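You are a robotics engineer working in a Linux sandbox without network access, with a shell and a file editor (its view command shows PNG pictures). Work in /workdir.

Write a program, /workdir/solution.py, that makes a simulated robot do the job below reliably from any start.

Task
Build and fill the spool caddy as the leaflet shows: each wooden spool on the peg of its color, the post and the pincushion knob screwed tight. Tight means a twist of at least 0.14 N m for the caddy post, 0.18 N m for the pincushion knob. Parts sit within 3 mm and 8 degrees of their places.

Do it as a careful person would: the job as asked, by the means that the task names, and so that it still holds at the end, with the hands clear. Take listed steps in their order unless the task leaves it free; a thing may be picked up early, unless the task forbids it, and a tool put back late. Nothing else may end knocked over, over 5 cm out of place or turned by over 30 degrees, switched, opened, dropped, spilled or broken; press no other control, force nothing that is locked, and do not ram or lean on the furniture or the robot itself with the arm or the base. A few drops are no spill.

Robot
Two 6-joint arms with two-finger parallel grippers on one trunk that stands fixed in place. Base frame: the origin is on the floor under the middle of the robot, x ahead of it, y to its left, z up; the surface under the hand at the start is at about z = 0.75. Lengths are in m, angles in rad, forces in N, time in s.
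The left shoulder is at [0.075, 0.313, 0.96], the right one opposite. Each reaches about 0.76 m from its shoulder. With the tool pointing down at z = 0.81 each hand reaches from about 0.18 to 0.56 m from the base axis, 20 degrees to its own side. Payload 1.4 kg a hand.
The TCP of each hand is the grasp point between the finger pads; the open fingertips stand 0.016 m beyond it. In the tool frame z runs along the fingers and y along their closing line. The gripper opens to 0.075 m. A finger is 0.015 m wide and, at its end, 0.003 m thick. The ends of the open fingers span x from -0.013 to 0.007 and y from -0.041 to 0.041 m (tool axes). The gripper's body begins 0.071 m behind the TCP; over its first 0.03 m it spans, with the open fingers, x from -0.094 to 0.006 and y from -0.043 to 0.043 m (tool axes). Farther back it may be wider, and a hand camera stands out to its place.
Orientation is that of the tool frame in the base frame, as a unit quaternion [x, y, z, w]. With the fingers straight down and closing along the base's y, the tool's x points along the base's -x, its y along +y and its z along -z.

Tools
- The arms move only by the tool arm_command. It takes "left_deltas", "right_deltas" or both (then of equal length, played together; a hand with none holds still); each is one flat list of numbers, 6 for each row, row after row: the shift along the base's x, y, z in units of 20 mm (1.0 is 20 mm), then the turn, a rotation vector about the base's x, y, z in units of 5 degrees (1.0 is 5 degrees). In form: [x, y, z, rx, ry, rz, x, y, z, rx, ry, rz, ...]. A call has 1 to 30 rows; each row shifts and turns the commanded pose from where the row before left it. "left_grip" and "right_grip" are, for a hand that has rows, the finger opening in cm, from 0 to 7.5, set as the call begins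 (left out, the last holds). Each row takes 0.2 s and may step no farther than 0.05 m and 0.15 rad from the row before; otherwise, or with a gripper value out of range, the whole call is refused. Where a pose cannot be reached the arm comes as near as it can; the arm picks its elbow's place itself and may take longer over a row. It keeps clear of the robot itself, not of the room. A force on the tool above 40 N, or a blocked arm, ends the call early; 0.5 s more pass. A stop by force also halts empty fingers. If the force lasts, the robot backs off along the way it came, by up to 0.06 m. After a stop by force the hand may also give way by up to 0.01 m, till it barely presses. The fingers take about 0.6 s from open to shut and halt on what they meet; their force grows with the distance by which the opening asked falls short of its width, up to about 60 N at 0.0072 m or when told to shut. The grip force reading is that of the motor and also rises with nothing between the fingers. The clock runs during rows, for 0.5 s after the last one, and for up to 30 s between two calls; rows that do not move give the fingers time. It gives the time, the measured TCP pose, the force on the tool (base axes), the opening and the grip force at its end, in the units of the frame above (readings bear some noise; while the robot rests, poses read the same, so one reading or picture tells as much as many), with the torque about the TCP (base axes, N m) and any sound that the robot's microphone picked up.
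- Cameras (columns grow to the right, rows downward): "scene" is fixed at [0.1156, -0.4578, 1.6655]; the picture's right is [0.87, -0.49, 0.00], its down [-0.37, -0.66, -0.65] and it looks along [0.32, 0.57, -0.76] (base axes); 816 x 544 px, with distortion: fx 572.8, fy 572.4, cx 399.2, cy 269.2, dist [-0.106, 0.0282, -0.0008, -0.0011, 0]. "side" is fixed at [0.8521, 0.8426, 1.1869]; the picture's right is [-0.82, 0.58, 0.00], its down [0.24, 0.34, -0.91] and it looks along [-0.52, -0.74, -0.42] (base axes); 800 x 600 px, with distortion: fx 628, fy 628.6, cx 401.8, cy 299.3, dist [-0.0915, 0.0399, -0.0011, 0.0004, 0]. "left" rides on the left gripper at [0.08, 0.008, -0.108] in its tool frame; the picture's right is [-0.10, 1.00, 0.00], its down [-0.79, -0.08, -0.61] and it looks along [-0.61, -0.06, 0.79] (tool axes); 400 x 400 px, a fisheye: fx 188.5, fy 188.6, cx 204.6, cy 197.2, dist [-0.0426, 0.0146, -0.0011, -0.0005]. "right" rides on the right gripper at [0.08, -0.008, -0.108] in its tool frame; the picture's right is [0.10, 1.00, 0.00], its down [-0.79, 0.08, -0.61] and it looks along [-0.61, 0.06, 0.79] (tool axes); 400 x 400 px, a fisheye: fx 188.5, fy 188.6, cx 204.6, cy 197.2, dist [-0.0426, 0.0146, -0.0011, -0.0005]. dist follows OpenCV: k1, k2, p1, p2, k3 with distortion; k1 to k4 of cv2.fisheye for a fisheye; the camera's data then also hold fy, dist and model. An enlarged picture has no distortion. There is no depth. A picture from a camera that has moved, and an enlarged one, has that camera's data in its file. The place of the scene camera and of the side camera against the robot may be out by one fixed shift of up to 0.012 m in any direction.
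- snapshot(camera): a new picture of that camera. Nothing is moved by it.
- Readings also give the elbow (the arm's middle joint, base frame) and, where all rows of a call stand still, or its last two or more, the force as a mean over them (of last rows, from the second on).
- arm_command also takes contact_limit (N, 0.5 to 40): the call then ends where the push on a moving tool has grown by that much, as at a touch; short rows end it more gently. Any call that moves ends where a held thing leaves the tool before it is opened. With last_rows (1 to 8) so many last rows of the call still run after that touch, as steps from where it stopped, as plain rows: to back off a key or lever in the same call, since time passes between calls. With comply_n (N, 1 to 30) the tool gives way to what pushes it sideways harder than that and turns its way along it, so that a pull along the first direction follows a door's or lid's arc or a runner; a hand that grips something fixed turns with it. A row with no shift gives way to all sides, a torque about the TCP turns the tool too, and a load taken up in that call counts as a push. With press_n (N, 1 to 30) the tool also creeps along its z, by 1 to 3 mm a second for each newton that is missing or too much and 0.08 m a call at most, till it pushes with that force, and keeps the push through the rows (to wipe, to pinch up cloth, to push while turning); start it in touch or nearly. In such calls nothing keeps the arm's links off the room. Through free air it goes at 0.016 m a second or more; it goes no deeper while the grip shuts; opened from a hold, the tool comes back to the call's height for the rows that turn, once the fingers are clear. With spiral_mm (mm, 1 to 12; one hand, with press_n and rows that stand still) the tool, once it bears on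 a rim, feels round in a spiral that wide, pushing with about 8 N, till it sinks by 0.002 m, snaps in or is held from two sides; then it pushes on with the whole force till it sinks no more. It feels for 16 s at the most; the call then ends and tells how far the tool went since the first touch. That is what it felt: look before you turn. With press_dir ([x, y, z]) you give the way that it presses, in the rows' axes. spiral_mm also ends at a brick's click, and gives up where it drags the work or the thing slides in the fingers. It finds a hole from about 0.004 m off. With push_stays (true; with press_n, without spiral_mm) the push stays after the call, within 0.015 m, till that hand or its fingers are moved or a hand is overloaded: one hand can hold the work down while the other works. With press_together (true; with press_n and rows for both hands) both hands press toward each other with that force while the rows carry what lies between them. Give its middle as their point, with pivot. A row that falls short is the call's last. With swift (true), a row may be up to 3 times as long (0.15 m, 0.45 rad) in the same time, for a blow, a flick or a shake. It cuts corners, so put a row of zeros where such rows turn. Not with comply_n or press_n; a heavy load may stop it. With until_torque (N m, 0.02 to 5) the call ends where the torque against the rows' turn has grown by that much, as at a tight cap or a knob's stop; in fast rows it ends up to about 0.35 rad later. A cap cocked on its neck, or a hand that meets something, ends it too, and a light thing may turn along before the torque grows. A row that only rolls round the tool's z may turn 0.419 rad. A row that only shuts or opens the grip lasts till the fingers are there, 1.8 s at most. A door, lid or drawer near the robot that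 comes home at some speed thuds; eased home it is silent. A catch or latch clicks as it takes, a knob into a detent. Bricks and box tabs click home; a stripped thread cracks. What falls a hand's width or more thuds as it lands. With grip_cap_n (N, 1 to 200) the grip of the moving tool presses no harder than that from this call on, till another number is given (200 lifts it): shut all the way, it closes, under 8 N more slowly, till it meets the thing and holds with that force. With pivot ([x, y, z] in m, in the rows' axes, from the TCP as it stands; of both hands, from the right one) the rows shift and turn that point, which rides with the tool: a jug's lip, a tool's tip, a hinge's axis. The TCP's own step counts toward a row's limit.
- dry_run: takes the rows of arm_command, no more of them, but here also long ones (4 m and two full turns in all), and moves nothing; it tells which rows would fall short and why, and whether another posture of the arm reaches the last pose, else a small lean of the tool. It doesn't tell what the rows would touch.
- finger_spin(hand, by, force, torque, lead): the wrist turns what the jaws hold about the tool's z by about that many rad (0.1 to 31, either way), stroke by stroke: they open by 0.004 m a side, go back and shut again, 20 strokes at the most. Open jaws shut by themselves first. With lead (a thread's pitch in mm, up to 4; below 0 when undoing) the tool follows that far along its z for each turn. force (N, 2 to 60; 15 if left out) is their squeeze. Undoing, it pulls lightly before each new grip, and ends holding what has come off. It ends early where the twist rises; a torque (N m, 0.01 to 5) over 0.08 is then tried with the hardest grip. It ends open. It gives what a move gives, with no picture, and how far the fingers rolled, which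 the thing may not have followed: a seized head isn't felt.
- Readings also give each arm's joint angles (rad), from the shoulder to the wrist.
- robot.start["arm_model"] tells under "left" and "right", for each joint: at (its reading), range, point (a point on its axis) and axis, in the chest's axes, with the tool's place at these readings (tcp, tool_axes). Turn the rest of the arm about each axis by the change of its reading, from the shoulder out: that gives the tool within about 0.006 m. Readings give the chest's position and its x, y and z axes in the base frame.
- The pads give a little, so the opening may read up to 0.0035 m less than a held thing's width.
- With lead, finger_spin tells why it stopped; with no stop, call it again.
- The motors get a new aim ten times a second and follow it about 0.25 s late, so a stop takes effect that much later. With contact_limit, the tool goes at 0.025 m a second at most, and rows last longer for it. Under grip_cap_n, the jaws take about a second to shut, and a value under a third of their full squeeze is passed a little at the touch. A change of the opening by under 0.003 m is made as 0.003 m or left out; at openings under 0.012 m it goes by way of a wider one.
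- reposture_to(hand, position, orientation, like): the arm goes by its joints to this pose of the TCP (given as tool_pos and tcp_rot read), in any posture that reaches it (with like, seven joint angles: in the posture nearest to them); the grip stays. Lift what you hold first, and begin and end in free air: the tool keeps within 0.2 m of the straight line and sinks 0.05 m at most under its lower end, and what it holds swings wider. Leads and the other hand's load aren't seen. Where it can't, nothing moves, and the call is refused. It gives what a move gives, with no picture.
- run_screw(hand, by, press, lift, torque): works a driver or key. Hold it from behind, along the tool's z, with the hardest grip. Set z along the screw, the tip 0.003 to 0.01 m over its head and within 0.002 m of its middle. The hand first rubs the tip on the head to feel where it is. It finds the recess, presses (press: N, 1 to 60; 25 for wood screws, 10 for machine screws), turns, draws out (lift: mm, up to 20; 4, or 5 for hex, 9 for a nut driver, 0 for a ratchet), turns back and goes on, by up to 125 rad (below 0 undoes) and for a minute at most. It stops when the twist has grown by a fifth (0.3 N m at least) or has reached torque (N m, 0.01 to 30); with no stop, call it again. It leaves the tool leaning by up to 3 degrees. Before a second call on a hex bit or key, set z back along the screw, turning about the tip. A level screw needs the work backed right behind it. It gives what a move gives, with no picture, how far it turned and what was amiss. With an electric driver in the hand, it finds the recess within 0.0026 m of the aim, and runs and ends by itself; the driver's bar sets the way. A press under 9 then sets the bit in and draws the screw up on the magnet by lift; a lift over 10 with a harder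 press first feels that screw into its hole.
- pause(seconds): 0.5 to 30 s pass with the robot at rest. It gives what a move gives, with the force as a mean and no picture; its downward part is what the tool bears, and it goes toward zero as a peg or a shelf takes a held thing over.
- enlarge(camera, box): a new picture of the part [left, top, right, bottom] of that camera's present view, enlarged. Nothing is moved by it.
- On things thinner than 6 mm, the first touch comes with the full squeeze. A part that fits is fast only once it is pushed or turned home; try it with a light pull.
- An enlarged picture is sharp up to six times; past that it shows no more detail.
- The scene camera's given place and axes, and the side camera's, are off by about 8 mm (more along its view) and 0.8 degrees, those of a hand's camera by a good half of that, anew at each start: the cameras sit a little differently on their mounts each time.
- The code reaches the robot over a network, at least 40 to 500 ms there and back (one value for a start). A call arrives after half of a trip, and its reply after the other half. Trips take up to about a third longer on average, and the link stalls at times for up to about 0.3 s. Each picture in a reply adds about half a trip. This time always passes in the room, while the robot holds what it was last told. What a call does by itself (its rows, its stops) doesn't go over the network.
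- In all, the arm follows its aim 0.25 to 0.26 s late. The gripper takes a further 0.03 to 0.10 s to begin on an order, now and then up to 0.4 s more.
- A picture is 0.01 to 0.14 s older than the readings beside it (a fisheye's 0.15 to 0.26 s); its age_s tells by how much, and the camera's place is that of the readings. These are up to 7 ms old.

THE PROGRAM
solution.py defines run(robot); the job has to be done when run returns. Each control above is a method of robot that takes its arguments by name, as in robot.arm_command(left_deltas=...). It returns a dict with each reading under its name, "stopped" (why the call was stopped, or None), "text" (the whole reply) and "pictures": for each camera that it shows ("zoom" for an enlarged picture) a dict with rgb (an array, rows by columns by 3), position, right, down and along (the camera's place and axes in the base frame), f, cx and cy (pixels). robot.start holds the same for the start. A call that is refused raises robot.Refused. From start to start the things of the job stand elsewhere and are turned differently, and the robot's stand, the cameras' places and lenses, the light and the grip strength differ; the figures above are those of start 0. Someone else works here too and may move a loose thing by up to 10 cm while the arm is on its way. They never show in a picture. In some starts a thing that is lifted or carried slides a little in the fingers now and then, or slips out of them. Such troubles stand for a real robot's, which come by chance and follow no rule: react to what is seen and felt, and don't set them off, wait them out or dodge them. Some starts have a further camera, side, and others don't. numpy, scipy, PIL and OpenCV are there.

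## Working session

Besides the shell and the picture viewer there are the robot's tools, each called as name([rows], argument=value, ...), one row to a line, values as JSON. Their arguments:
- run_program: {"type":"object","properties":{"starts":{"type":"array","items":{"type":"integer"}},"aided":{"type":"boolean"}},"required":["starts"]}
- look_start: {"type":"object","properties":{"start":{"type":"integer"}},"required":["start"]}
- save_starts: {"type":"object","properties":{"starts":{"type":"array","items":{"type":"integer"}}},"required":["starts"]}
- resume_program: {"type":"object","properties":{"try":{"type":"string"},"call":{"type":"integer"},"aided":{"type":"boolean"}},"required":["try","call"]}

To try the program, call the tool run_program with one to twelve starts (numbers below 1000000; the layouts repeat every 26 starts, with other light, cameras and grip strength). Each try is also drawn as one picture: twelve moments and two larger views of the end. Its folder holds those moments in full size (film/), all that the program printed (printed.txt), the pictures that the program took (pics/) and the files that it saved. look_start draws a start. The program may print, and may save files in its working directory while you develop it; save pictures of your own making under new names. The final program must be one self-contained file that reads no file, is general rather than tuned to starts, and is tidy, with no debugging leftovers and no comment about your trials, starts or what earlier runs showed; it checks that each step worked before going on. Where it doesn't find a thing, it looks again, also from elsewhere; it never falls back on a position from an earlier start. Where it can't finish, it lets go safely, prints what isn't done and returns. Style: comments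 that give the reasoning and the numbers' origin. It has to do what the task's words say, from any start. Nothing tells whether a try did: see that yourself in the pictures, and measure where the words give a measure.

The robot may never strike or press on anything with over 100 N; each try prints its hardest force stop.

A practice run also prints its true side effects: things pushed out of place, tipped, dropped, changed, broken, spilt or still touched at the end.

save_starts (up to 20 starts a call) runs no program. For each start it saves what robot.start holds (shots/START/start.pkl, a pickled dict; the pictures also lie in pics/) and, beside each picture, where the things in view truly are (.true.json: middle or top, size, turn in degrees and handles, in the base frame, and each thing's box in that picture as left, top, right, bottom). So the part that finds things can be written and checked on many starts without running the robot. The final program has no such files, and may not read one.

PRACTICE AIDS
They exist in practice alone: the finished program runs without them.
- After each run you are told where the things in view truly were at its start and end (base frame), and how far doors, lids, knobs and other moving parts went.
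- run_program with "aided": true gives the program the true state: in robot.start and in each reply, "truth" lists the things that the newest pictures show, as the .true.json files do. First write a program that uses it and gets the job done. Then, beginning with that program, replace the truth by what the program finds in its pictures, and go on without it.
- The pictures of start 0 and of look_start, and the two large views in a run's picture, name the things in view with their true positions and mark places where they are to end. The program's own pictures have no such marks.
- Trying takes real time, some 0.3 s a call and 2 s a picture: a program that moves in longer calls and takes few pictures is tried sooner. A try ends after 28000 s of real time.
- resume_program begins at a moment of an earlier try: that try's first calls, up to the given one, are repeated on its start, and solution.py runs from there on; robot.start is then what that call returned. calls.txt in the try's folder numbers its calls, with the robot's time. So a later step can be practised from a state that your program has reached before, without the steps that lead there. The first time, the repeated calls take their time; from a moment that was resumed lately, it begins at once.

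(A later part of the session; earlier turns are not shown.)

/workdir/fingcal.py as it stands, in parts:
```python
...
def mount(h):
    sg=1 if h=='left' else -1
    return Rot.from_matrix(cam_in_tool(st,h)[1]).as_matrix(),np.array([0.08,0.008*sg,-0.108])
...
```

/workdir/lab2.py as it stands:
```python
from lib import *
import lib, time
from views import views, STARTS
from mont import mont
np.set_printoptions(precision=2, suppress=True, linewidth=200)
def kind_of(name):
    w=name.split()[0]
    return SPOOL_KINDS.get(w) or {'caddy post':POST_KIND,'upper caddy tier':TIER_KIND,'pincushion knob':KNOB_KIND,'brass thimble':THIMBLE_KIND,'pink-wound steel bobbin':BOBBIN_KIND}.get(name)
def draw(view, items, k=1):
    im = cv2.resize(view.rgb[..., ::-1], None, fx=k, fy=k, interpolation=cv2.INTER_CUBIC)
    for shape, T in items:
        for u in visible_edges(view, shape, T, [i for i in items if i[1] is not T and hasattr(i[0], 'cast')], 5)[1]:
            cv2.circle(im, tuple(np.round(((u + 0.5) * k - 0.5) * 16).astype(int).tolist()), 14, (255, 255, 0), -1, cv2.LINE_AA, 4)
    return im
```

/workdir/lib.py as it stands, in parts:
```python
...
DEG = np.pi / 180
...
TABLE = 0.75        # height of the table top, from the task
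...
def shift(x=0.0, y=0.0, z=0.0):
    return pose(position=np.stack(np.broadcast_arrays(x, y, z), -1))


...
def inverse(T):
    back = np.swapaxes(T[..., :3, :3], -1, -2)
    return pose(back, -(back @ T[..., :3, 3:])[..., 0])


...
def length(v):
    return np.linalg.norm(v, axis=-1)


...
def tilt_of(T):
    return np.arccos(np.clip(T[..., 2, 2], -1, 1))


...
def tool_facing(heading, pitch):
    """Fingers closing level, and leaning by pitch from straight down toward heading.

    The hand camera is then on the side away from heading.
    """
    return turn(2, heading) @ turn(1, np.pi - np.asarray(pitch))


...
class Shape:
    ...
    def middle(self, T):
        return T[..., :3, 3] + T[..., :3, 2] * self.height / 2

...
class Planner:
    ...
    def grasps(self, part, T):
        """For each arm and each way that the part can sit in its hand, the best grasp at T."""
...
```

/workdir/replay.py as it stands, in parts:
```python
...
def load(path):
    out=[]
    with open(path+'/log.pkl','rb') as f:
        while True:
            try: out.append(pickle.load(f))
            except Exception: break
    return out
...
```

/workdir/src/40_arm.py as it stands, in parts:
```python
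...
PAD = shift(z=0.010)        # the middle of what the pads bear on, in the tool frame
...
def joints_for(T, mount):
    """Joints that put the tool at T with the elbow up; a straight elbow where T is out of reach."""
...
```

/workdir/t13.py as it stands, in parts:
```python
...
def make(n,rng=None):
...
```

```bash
        """Cost of the camera's view of these points: how many stretches of the sight line are barred."""
        eyes = (tools @ arm.camera)[:, :3, 3]
        line = eyes[:, None] + np.linspace(0.2, 0.85, 8)[:, None] * (points - eyes)[:, None]
        return 1.5 * np.any([distances(line, solid).min(1) < 2 * MM for solid in solids], 0)

    def grasps(self, part, T):
        """For each arm and each way that the part can sit in its hand, the best grasp at T."""
        best = {}
        for arm in self.arms:
            solids, own = self.solids(arm, part), solids_of(part.kind, T)
            for tools, gripped, widths, liking, girth in ways_to_take(part.kind, T):
                helds, costs = inverse(tools) @ gripped, self.strain(arm, tools) + liking + self.whim * self.dice.random(len(tools))
                able = np.nonzero(costs < np.inf)[0]
                if not len(able):
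                    continue
                costs[able] += 0.5 * self.blindness(arm, shift(z=HOVER) @ tools[able], part.kind.shape.middle(T), solids)
                # The hand comes down within 2 mm; less room than 7 mm a side is a last resort.
                for room, dislike in ((0.014, 0.0), (0.007, 1.5)):
                    opening = min(girth + room, WIDEST)
                    for i, cost in zip(able, costs[able] + dislike + self.cramp(tools[able], opening, solids, own)):
                        key = arm, np.round(helds[i] * 300).astype(int).tobytes()
                        if cost < (best[key].cost if key in best else np.inf):
                            best[key] = Grasp(arm, tools[i], helds[i], widths[i], opening, cost)
        return list(best.values())

    def carrying(self, part, grasps, goal, seat=None):
        """The best step that sets the part down at goal, turned about the vertical at will; or None."""
        yaws = np.arange(4) * np.pi / 2 if seat and part.kind is TIER_KIND else HEADINGS
        goals, best = about(part.kind.shape.middle(goal), turn(2, yaws)) @ goal, None
        for arm in self.arms:
            own = [grasp for grasp in grasps if grasp.arm is arm]
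            if not own:
                continue
            which, yaw = grid(np.arange(len(own)), np.arange(len(yaws)))
            tools = goals[yaw] @ inverse(np.array([grasp.held for grasp in own]))[which]
            costs = self.strain(arm, tools) + np.array([grasp.cost for grasp in own])[which] + self.whim * self.dice.random(len(tools))
            if seat:
                # At a pitch near 40 degrees the camera has the best view of part and peg.
                costs += 1.2 * np.abs(np.arctan2(-tools[:, 2, 0], -tools[:, 2, 2]) - 40 * DEG)
            solids, order = self.solids(arm, part), np.argsort(costs)
            for batch in np.array_split(order, len(order) // 100 + 1):
                batch = batch[costs[batch] < (best.cost if best else np.inf)]
                if not len(batch):
                    break
                opening = max(own[k].width for k in which[batch]) + LET_GO
                totals = costs[batch] + self.cramp(tools[batch], opening, solids)
                if seat:
                    lift = (seat.peg + 0.004) * UP
                    totals += self.blindness(arm, pose(position=lift) @ tools[batch], goal[:3, 3] + lift, solids)
                if totals.min() < (best.cost if best else np.inf):
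                    i = batch[totals.argmin()]
                    best = Step(own[which[i]], goals[yaw[i]], totals.min(), seat)
        return best

    def seating(self, part, grasps, limit):
        """The step that seats the part for less than limit, if need be after a turn of the caddy; or None."""
        world = self.world
        base, seats = world.base.T, world.free_seats(part)
        turnable = world.post.tight and length(seats[0].T[:2, 3]) > 0 and grasps
        for spin in np.arange(0, 360 if turnable else 1, 45) * DEG:
            world.follow(world.base, base @ turn(2, -spin))
            steps = [self.carrying(part, grasps, seat.pose, seat) for seat in seats]
            world.follow(world.base, base)
            step = min(filter(None, steps), key=lambda step: step.cost, default=None)
            if step and step.cost < limit:
                step.spin = spin
                return step
        return None

    def spots(self, part, rotation):
        """Poses at which a part turned like this can rest on flat, free ground, nearest to the base first."""
        world, shape = self.world, part.kind.shape
        points = np.stack(grid(np.arange(0.24, 0.7, 0.045), np.arange(-0.45, 0.6, 0.045), [TABLE]), -1)
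        # The table's edges are not known; close to the base and the boards it is sure to be there.
        away = length(points - world.base.T[:3, 3])
        sure = np.any([away < 0.27] + [length(points - board[:3, 3]) < 0.16 for board in world.boards], 0)
        points = points[sure][np.argsort(away[sure])]
        body = carry(pose(rotation), shape.rims - shape.height / 2 * UP)
        reach = length(body[:, :2]).max()
        around = world.ground(points[:, None] + (reach + 0.008) * turn(2, HEADINGS)[:, :3, 0])
        points[:, 2] = around[:, 0]
        room = np.min([distances(points + 0.015 * UP, solid) for solid in world.solids(part)[1:] if len(solid[1]) == 2 or solid[1][2] > 0.1], 0)
        points = points[(np.ptp(around, axis=1) == 0) & (room > reach + 0.03)]
        return pose(rotation, points - body[:, 2].min() * UP) @ shift(z=-shape.height / 2)

    def staging(self, part, grasps, goals, onward):
        """The step to one of these resting poses that is best, counting the step that onward finds from there."""
        options = []
        for goal in goals:
            step = self.carrying(part, grasps, goal)
            following = step and onward(step.goal)
            if following:
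                step.cost += following.cost + following.spin
                options.append(step)
                if len(options) == 5:
                    break
        return min(options, key=lambda step: step.cost, default=None)

    def fetching(self, part, grasps, limit):
        """For a part that lies beyond a grasp that stands it up: the step that lays it down better."""
        lying, options = turn(1, np.pi / 2)[:3, :3], []
        for goal in self.spots(part, lying):
            middle = part.kind.shape.middle(goal)
            standing = shift(*middle[:2], self.world.ground(middle))
            for arm in self.arms:
                # Close to an arm and in line with it, the hand can lean back as well as forward.
                toward = middle - arm.mount
                if length(toward[:2]) < 0.42 and len(options) < 8:
                    for swing in np.array([0, 180, -40, 40, 140, 220]) * DEG:
                        T = part.kind.shape.placed(middle, heading_of(toward) + swing, np.pi / 2)
                        step = self.carrying(part, grasps, T, yaws=[0.0])
                        if step:
                            there = self.grasps(part, T)
                            direct = self.seating(part, there, limit)
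                            following = direct or self.carrying(part, there, standing)
                            if following:
                                step.cost += following.cost + (0 if direct else 3)
                                options.append(step)
                                break
        return min(options, key=lambda step: step.cost, default=None)

    def next_step(self, part, limit):
        """The next step toward the part's seat: straight there, or by way of a spot where it is taken anew."""
        grasps = self.grasps(part, part.T)
        for limit in (limit, 2 * limit, np.inf) if grasps else ():
            step = (self.seating(part, grasps, limit)
                    or self.staging(part, [grasp for grasp in grasps if grasp.cost < limit], self.spots(part, np.eye(3)),
                                    lambda T: self.seating(part, self.grasps(part, T), limit))
                    or tilt_of(part.T) > 15 * DEG and self.fetching(part, [grasp for grasp in grasps if grasp.cost < limit], limit))
            if step:
                return step
        return None

    def aside(self, part, grasps):
        """The step that just sets the part down on a free spot, standing if it can; or None."""
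        for rotation in (np.eye(3), turn(1, np.pi / 2)[:3, :3]):
            step = self.staging(part, grasps, self.spots(part, rotation), lambda T: Step(None, T, 0.0))
            if step:
                return step
        return None

    def turning(self, part):
        """The best grasp for turning a seated part clockwise, and how far one stroke from it can go."""
        kind, best = part.kind, (np.inf, None, 0.0)
        for arm in self.arms:
            for (height, width), pitch in ((grip, pitch) for grip in np.array(kind.grips) * MM for pitch in np.arange(30, 56, 5) * DEG):
                tools = pose(position=part.T[:3, 3] + height * UP) @ tool_facing(HEADINGS, pitch) @ inverse(PAD)
                costs = self.strain(arm, tools)
                able, opening = costs < np.inf, kind.girth * MM + 0.012
                if able.any():
                    costs[able] += self.cramp(tools[able], opening, self.solids(arm, part), solids_of(kind, part.T))
                for count in range(3, 12):
                    strokes = np.array([np.roll(costs, k) for k in range(count + 1)])
                    # Long strokes save time; the thickest grip passes on the most torque.
                    totals = strokes.max(0) + 22 / count - 200 * width
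                    i = totals.argmin()
                    if totals[i] < best[0]:
                        best = totals[i], Grasp(arm, tools[i], inverse(tools[i]) @ part.T, width, opening, totals[i]), count * 10 * DEG
        if best[1] is None:
            raise Trouble(f'no hand can turn the {kind.name}')
        return best[1:]

    def route(self, arm, T, load=None, floor=None):
        """Goals that take the hand, and its load (part, pose in the hand), up, across and down to T."""
        balls = np.r_[hand_balls(arm.opening), hand_balls(arm.grip)[:176]]
        solids = self.solids(arm, *load[:1]) if load else self.solids(arm)
        if load:
            balls = np.r_[balls, balls_of(load[0].kind, load[1])]
        if floor:
            solids.append((shift(z=floor - 0.5), (2.0, 2.0, 0.5)))
        ends, best = np.array([arm.true(arm.goal), T]), (np.inf, None)
        for rise, pull in zip(*grid([0, 0.03, 0.06, 0.1, 0.15, 0.22], [0, 0.06, 0.15])):
            if 4 * (rise + pull) > best[0]:
                continue
            # Both ends are raised above the lower one's level, and drawn in toward the shoulder.
            lifts = np.maximum(ends[:, 2, 3].min() + rise - ends[:, 2, 3], 0)
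            tops = pose(position=lifts[:, None] * UP - pull * unit((ends[:, :3, 3] - arm.mount) * [1, 1, 0])) @ ends
            up, down = arm.line(tops[0], 0.12), arm.line(T, 0.12, tops[1])
            goals = np.r_[up, arm.sweep(arm.solve(tops[1]), up[-1]), down]
            if arm.margin(goals).min() < min(arm.margin(arm.goal), 0) - 0.03:
                continue
            # The arm trails and cuts corners by up to 15 mm. Only at the very ends is it as exact as planned.
            poses = arm.true(np.linspace(np.r_[[arm.goal], goals[:-1]], goals, 3, axis=1)[:, 1:].reshape(-1, 6))
            wanted = np.minimum(0.6 * length(between(poses[:, None], ends) * np.repeat([1, 0.1], 3)).min(1) - 2 * MM, 0.025)
            short = np.maximum(wanted[:, None] - gaps(poses, balls, solids, 0.025), 0).max(0)
            cost = ((short / 0.012) ** 2).sum() + 4 * (rise + pull)
            if cost < best[0]:
                best = cost, goals, short.max()
        if best[1] is None or best[2] > 0.025:
            raise Trouble(f'the {arm.name} hand has no clear way')
        return best[1]
E
python3 - <<'E'
p='/workdir/src/60_planning.py'; s=open(p).read()
s=s.replace('''    def carrying(self, part, grasps, goal, seat=None):
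        """The best step that sets the part down at goal, turned about the vertical at will; or None."""
        yaws = np.arange(4) * np.pi / 2 if seat and part.kind is TIER_KIND else HEADINGS
''','''    def carrying(self, part, grasps, goal, seat=None, yaws=HEADINGS):
        """The best step that sets the part down at goal, turned about the vertical by one of yaws; or None."""
        yaws = np.arange(4) * np.pi / 2 if seat and part.kind is TIER_KIND else np.array(yaws)
''')
open(p,'w').write(s)
E
cat > t13.py <<'E'
# planner on the true layouts
from lab2 import *
from lay import things
import pickle,sys
def make(n,rng=None):
    start=pickle.load(open(f'shots/{n}/start.pkl','rb')); arms=[Arm(a,start) for a in ('left','right')]
    for a in arms: a.goal=a.home
    w=World(); rng=rng or np.random.default_rng(n)
    for t in things(n):
        c=np.array(t['centre']); k=kind_of(t['name'])
        if t['name']=='caddy base': w.base.T=shift(c[0],c[1],TABLE)@turn(2,np.radians(t['yaw']))
        elif 'board' in t['name']: w.boards.append(shift(c[0],c[1],TABLE)@turn(2,np.radians(t['yaw'])))
        elif k:
            p=[p for p in w.parts if p.kind is k and p.T is None]
            if p: p[0].T=k.shape.placed(c,rng.uniform(0,6.28) if t['tilt']>5 else np.radians(t['yaw']),np.radians(t['tilt']))
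    for p in w.parts:
        if p.T is not None: p.T=w.settled(p.kind,p.T,p.T[:3,3]+UP)
    a=45*DEG if n==12 else 0
    w.leaflet=shift(*w.base.T[:3,3])@turn(2,a)@shift(0.13)
    return w,arms
if __name__=='__main__':
  for n in map(int,sys.argv[1:]):
    w,arms=make(n); P=Planner(w,arms); out=[]; t0=time.time(); worst=0
    for p in w.parts:
        if p.T is None: out.append('?'); p.seat=w.free_seats(p)[0]; p.T=p.seat.pose; continue
        txt=p.kind.name.split()[-1 if p.kind.colour=='walnut' else 0][:3]+(str(round(tilt_of(p.T)/DEG)) if tilt_of(p.T)>0.2 else '')+':'
        for k in range(6):
            t1=time.time(); s=P.next_step(p,4+k); worst=max(worst,time.time()-t1)
            if not s: txt+='FAIL(%d)'%len(P.grasps(p,p.T)); break
            if s.spin: w.follow(w.base,w.base.T@turn(2,-s.spin)); txt+='T%d '%round(s.spin/DEG); continue
            arm=s.grasp.arm
            try:
                arm.goal=P.route(arm,shift(z=HOVER)@s.grasp.tool)[-1]
                arm.goal=P.route(arm,shift(z=(s.seat.peg if s.seat else 0)+0.012)@s.goal@inverse(s.grasp.held),(p,s.grasp.held))[-1]
            except Trouble: txt+='NOWAY'
            p.T=s.goal; arm.goal=arm.solve(shift(z=HOVER)@s.goal@inverse(s.grasp.held))
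            txt+=arm.name[0].upper()+('%.0f'%s.cost if s.seat else 'u' if tilt_of(p.T)<0.2 else 'f')
            if s.seat: break
        p.seat=s.seat if s and s.seat else w.free_seats(p)[0]; p.T=p.seat.pose
        if p.press: g,stroke=P.turning(p); p.tight=True; txt+='/%s%d,%d'%(g.arm.name[0],round(stroke/DEG),g.width*1000)
        out.append(txt)
    print(n,' '.join(out),'| %.0fs %.0fs'%(time.time()-t0,worst),flush=True)
E
python3 build.py; export OMP_NUM_THREADS=1 OPENBLAS_NUM_THREADS=1; (timeout 550 python3 t13.py 0 1 2 3 4 5 6 7 > v/o1.txt 2>&1 & timeout 550 python3 t13.py 8 9 10 11 12 13 14 15 > v/o2.txt 2>&1; wait); cat v/o1.txt v/o2.txt
```

```text
1351 lines
0 pos87:L3/l110,27 gre:L0 yel:L0 ora:L0 red:L0 whi:L0 pur90:L3 blu:L0 tie:R0 pin:R0/l110,45 bob:NOWAYL2 bob:T45 R2 bob:T90 R2 thi:T135 R3 | 15s 2s
1 pos91:L1/l110,27 gre:L0 yel:L0 ora:L0 red58:L1 whi:L0 pur:L0 blu:L0 tie:L0 pin:L0/l110,45 bob:L2 bob:T45 R2 bob:T90 R2 thi:T180 R1 | 16s 2s
2 pos91:L2/l110,27 gre:L1 yel:L0 ora:L0 red:R0 whi:L0 pur:L0 blu62:FAIL(0) tie:L0 pin:R0/l110,45 bob:L2 bob:T45 R2 bob:T90 R2 thi:T180 R1 | 14s 2s
3 pos91:LuR0/l110,27 gre90:T90 L2 yel:L0 ora:FAIL(0) red:L0 whi:L0 pur:L1 blu:R0 tie:L0 pin:L0/l110,45 bob:R2 bob:T45 R3 bob:T90 R3 thi:T90 R2 | 30s 9s
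4 pos91:L1/l110,27 gre:L2 yel:L0 ora:L0 red:L0 whi:L0 pur:L0 blu:L0 tie:L0 pin:FAIL(0)/r110,45 bob:R3 bob:T45 R2 bob:T90 R2 thi:T180 R1 | 16s 2s
5 pos91:LfR1/l110,27 gre:L2 yel:L0 ora:L0 red90:L1 whi:L0 pur:L0 blu:L0 tie:L0 pin:R0/l110,45 bob:T45 R2 bob:L2 bob:T90 R2 thi:T180 R1 | 24s 7s
6 pos91:L2/l110,27 gre:L0 yel:L0 ora:L0 red:L0 whi:L0 pur90:L2 blu:L1 tie:R0 pin:FAIL(0)/l110,45 bob:NOWAYL2 bob:T45 R2 bob:T90 R2 thi:T180 R1 | 15s 2s
7 pos91:LfL1/l110,27 gre:L0 yel:L0 ora:L0 red:L0 whi:L0 pur:L0 blu:L0 tie:L0 pin:R1/l110,45 bob:R2 bob:L2 bob90:RuT135 R2 thi:L1 | 31s 7s
8 pos91:L1/l110,27 gre:L1 yel:L0 ora:L0 red:L0 whi:L0 pur:L0 blu:L3 tie:L0 pin:L0/l110,45 bob90:R3 bob:T45 R2 bob:T90 R2 thi:L1 | 15s 1s
9 pos91:L3/l110,27 gre:L1 yel:L0 ora:R0 red:L0 whi:L0 pur90:L1 blu:L1 tie:L0 pin:R1/l110,45 bob:L2 bob:T45 R2 bob:T90 R2 thi:L1 | 18s 3s
10 pos91:L1/l110,27 gre:L1 yel:L0 ora:L0 red:R0 whi:L0 pur:L0 blu:L0 tie:L0 pin:R1/l110,45 bob:L2 bob:T45 R2 bob:T90 R2 thi:T180 R1 | 18s 2s
11 pos91:L1/l110,27 gre:L2 yel:L0 ora:R0 red:L0 whi:L0 pur:L0 blu:L0 tie:L0 pin:R0/l110,45 bob:L2 bob:T45 R2 bob:T90 R2 thi:T180 R1 | 19s 2s
12 pos91:FAIL(0)/l110,27 gre:L0 yel:L0 ora:L0 red:L0 whi:L0 pur:L0 blu:L0 tie:L0 pin:L0/l110,45 bob90:FAIL(0) bob:L2 bob:L3 thi:L2 | 17s 2s
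13 pos83:L3/l110,27 gre90:L3 yel:L0 ora:L1 red:L0 whi:L0 pur:L0 blu:L0 tie:L0 pin:FAIL(0)/l110,45 bob:L2 bob:T45 R4 bob:T90 R4 thi:L2 | 17s 2s
14 pos91:LuL0/r110,27 gre90:T45 L2 yel:L0 ora:L0 red90:L2 whi:L0 pur:L0 blu:R1 tie:R0 pin:FAIL(0)/r110,45 bob:R2 bob:T90 R2 bob:T90 R2 thi:T90 R1 | 37s 17s
15 pos84:LuR0/l110,27 gre:L0 yel:L0 ora90:LfR1 red:L0 whi:L0 pur:L0 blu:L0 tie:L0 pin:R0/l110,45 bob:L2 bob:T45 R2 bob:T90 R2 thi:L1 | 40s 12s
```

```bash
cd /workdir && cat > t14.py <<'E'
from t13 import *
for n in range(16):
    w,arms=make(n); P=Planner(w,arms)
    for p in w.parts:
        if p.T is None: continue
        m=p.kind.shape.middle(p.T); r=min(length((m-a.mount)[:2]) for a in arms)
        if r>0.64 or not P.grasps(p,p.T):
            g=P.grasps(p,p.T); print(n,p.kind.name,m,'r %.3f'%r,'tilt %d'%(tilt_of(p.T)/DEG),len(g),'%.1f'%min([x.cost for x in g],default=9))
a=arms[0]
for pitch in (45,50,55,58,60,63,66):
    for h in (0.01,0.027):
        rs=np.arange(.6,.8,.001); T=shift(a.mount[0]+rs,a.mount[1],TABLE+h)@tool_facing(0,pitch*DEG)@inverse(PAD); q=joints_for(T,a.mount)
        print(pitch,h,[rs[q[:,2]>l].max().round(3) for l in (-0.96,-1.05,-1.15)],'cam z %.0f'%(((T[0]@a.camera)[2,3]-TABLE)*1000),end=' | ')
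    print()
E
OMP_NUM_THREADS=1 python3 t14.py; python3 -c "
import pickle; s=pickle.load(open('/workdir/shots/0/start.pkl','rb')); print([(j['at'],j['range']) for j in s['arm_model']['left']['joints']] if 'joints' in s['arm_model']['left'] else s['arm_model']['left'])"
```

```text
1 thimble [ 0.72 -0.13  0.76] r 0.680 tilt 0 2 0.3
2 blue spool [0.65 0.25 0.77] r 0.588 tilt 62 0 9.0
2 thimble [ 0.72 -0.25  0.76] r 0.661 tilt 0 4 0.1
3 orange spool [0.77 0.34 0.77] r 0.709 tilt 0 0 9.0
4 pincushion knob [ 0.77 -0.23  0.77] r 0.711 tilt 0 0 9.0
5 thimble [ 0.7  -0.17  0.76] r 0.650 tilt 0 4 0.1
6 blue spool [0.7  0.34 0.77] r 0.645 tilt 0 8 0.3
6 pincushion knob [ 0.76 -0.22  0.77] r 0.706 tilt 0 0 9.0
6 thimble [ 0.64 -0.    0.76] r 0.649 tilt 0 8 0.2
7 pincushion knob [ 0.69 -0.15  0.77] r 0.652 tilt 0 3 0.0
8 blue spool [0.71 0.38 0.77] r 0.653 tilt 0 7 2.3
9 blue spool [0.75 0.41 0.77] r 0.702 tilt 0 4 0.5
9 pincushion knob [ 0.73 -0.15  0.77] r 0.685 tilt 0 2 0.2
10 pincushion knob [ 0.74 -0.17  0.77] r 0.697 tilt 0 1 0.2
12 caddy post [0.49 0.48 0.76] r 0.470 tilt 91 0 9.0
12 bobbin [ 0.71 -0.02  0.76] r 0.707 tilt 90 0 9.0
12 bobbin [0.69 0.08 0.77] r 0.671 tilt 0 1 0.7
13 orange spool [0.72 0.48 0.77] r 0.690 tilt 0 1 0.4
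13 pincushion knob [ 0.75 -0.11  0.77] r 0.718 tilt 0 0 9.0
14 pincushion knob [ 0.78 -0.3   0.77] r 0.721 tilt 0 0 9.0
15 pincushion knob [ 0.71 -0.18  0.77] r 0.657 tilt 0 3 0.0
45 0.01 [np.float64(0.673), np.float64(0.676), np.float64(0.679)] cam z 36 | 45 0.027 [np.float64(0.672), np.float64(0.676), np.float64(0.679)] cam z 53 | 
50 0.01 [np.float64(0.69), np.float64(0.694), np.float64(0.697)] cam z 24 | 50 0.027 [np.float64(0.69), np.float64(0.694), np.float64(0.697)] cam z 41 | 
55 0.01 [np.float64(0.706), np.float64(0.71), np.float64(0.713)] cam z 12 | 55 0.027 [np.float64(0.707), np.float64(0.71), np.float64(0.713)] cam z 29 | 
58 0.01 [np.float64(0.715), np.float64(0.719), np.float64(0.722)] cam z 5 | 58 0.027 [np.float64(0.716), np.float64(0.719), np.float64(0.722)] cam z 22 | 
60 0.01 [np.float64(0.72), np.float64(0.724), np.float64(0.727)] cam z -0 | 60 0.027 [np.float64(0.721), np.float64(0.725), np.float64(0.728)] cam z 17 | 
63 0.01 [np.float64(0.728), np.float64(0.732), np.float64(0.735)] cam z -8 | 63 0.027 [np.float64(0.729), np.float64(0.733), np.float64(0.736)] cam z 9 | 
66 0.01 [np.float64(0.734), np.float64(0.738), np.float64(0.741)] cam z -15 | 66 0.027 [np.float64(0.736), np.float64(0.74), np.float64(0.743)] cam z 2 | 
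{'at': [-0.71052, 0.07679, 0.0, 1.80153, 1.26868, 1.58197, -0.70407], 'range': [[-2.58309, 3.01942], [-1.53589, 2.05949], [0.0, 0.0], [0.03491, 3.05433], [-1.53589, 1.53589], [0.03491, 3.10669], [-2.05949, 2.05949]], 'point': [[0.06, 0.3, -0.0409], [0.0752, 0.313, 0.0], [0.0752, 0.313, 0.0], [0.0905, 0.3262, 0.2632], [0.2813, 0.4904, 0.2463], [0.3109, 0.5159, 0.172], [0.2805, 0.4903, 0.137]], 'axis': [[0.0, 0.0, -1.0], [-0.6523, 0.758, 0.0], [0.0, 0.0, 0.0], [-0.6523, 0.758, 0.0], [-0.6523, 0.758, 0.0], [0.758, 0.6523, -0.0054], [0.0114, -0.005, 0.9999]], 'slides': [False, False, False, False, False, False, False], 'tcp': [0.2351, 0.4907, 0.0065], 'tool_axes': [[-0.9999, -0.0066, 0.0114], [-0.0065, 1.0, 0.0051], [-0.0114, 0.005, -0.9999]]}
```

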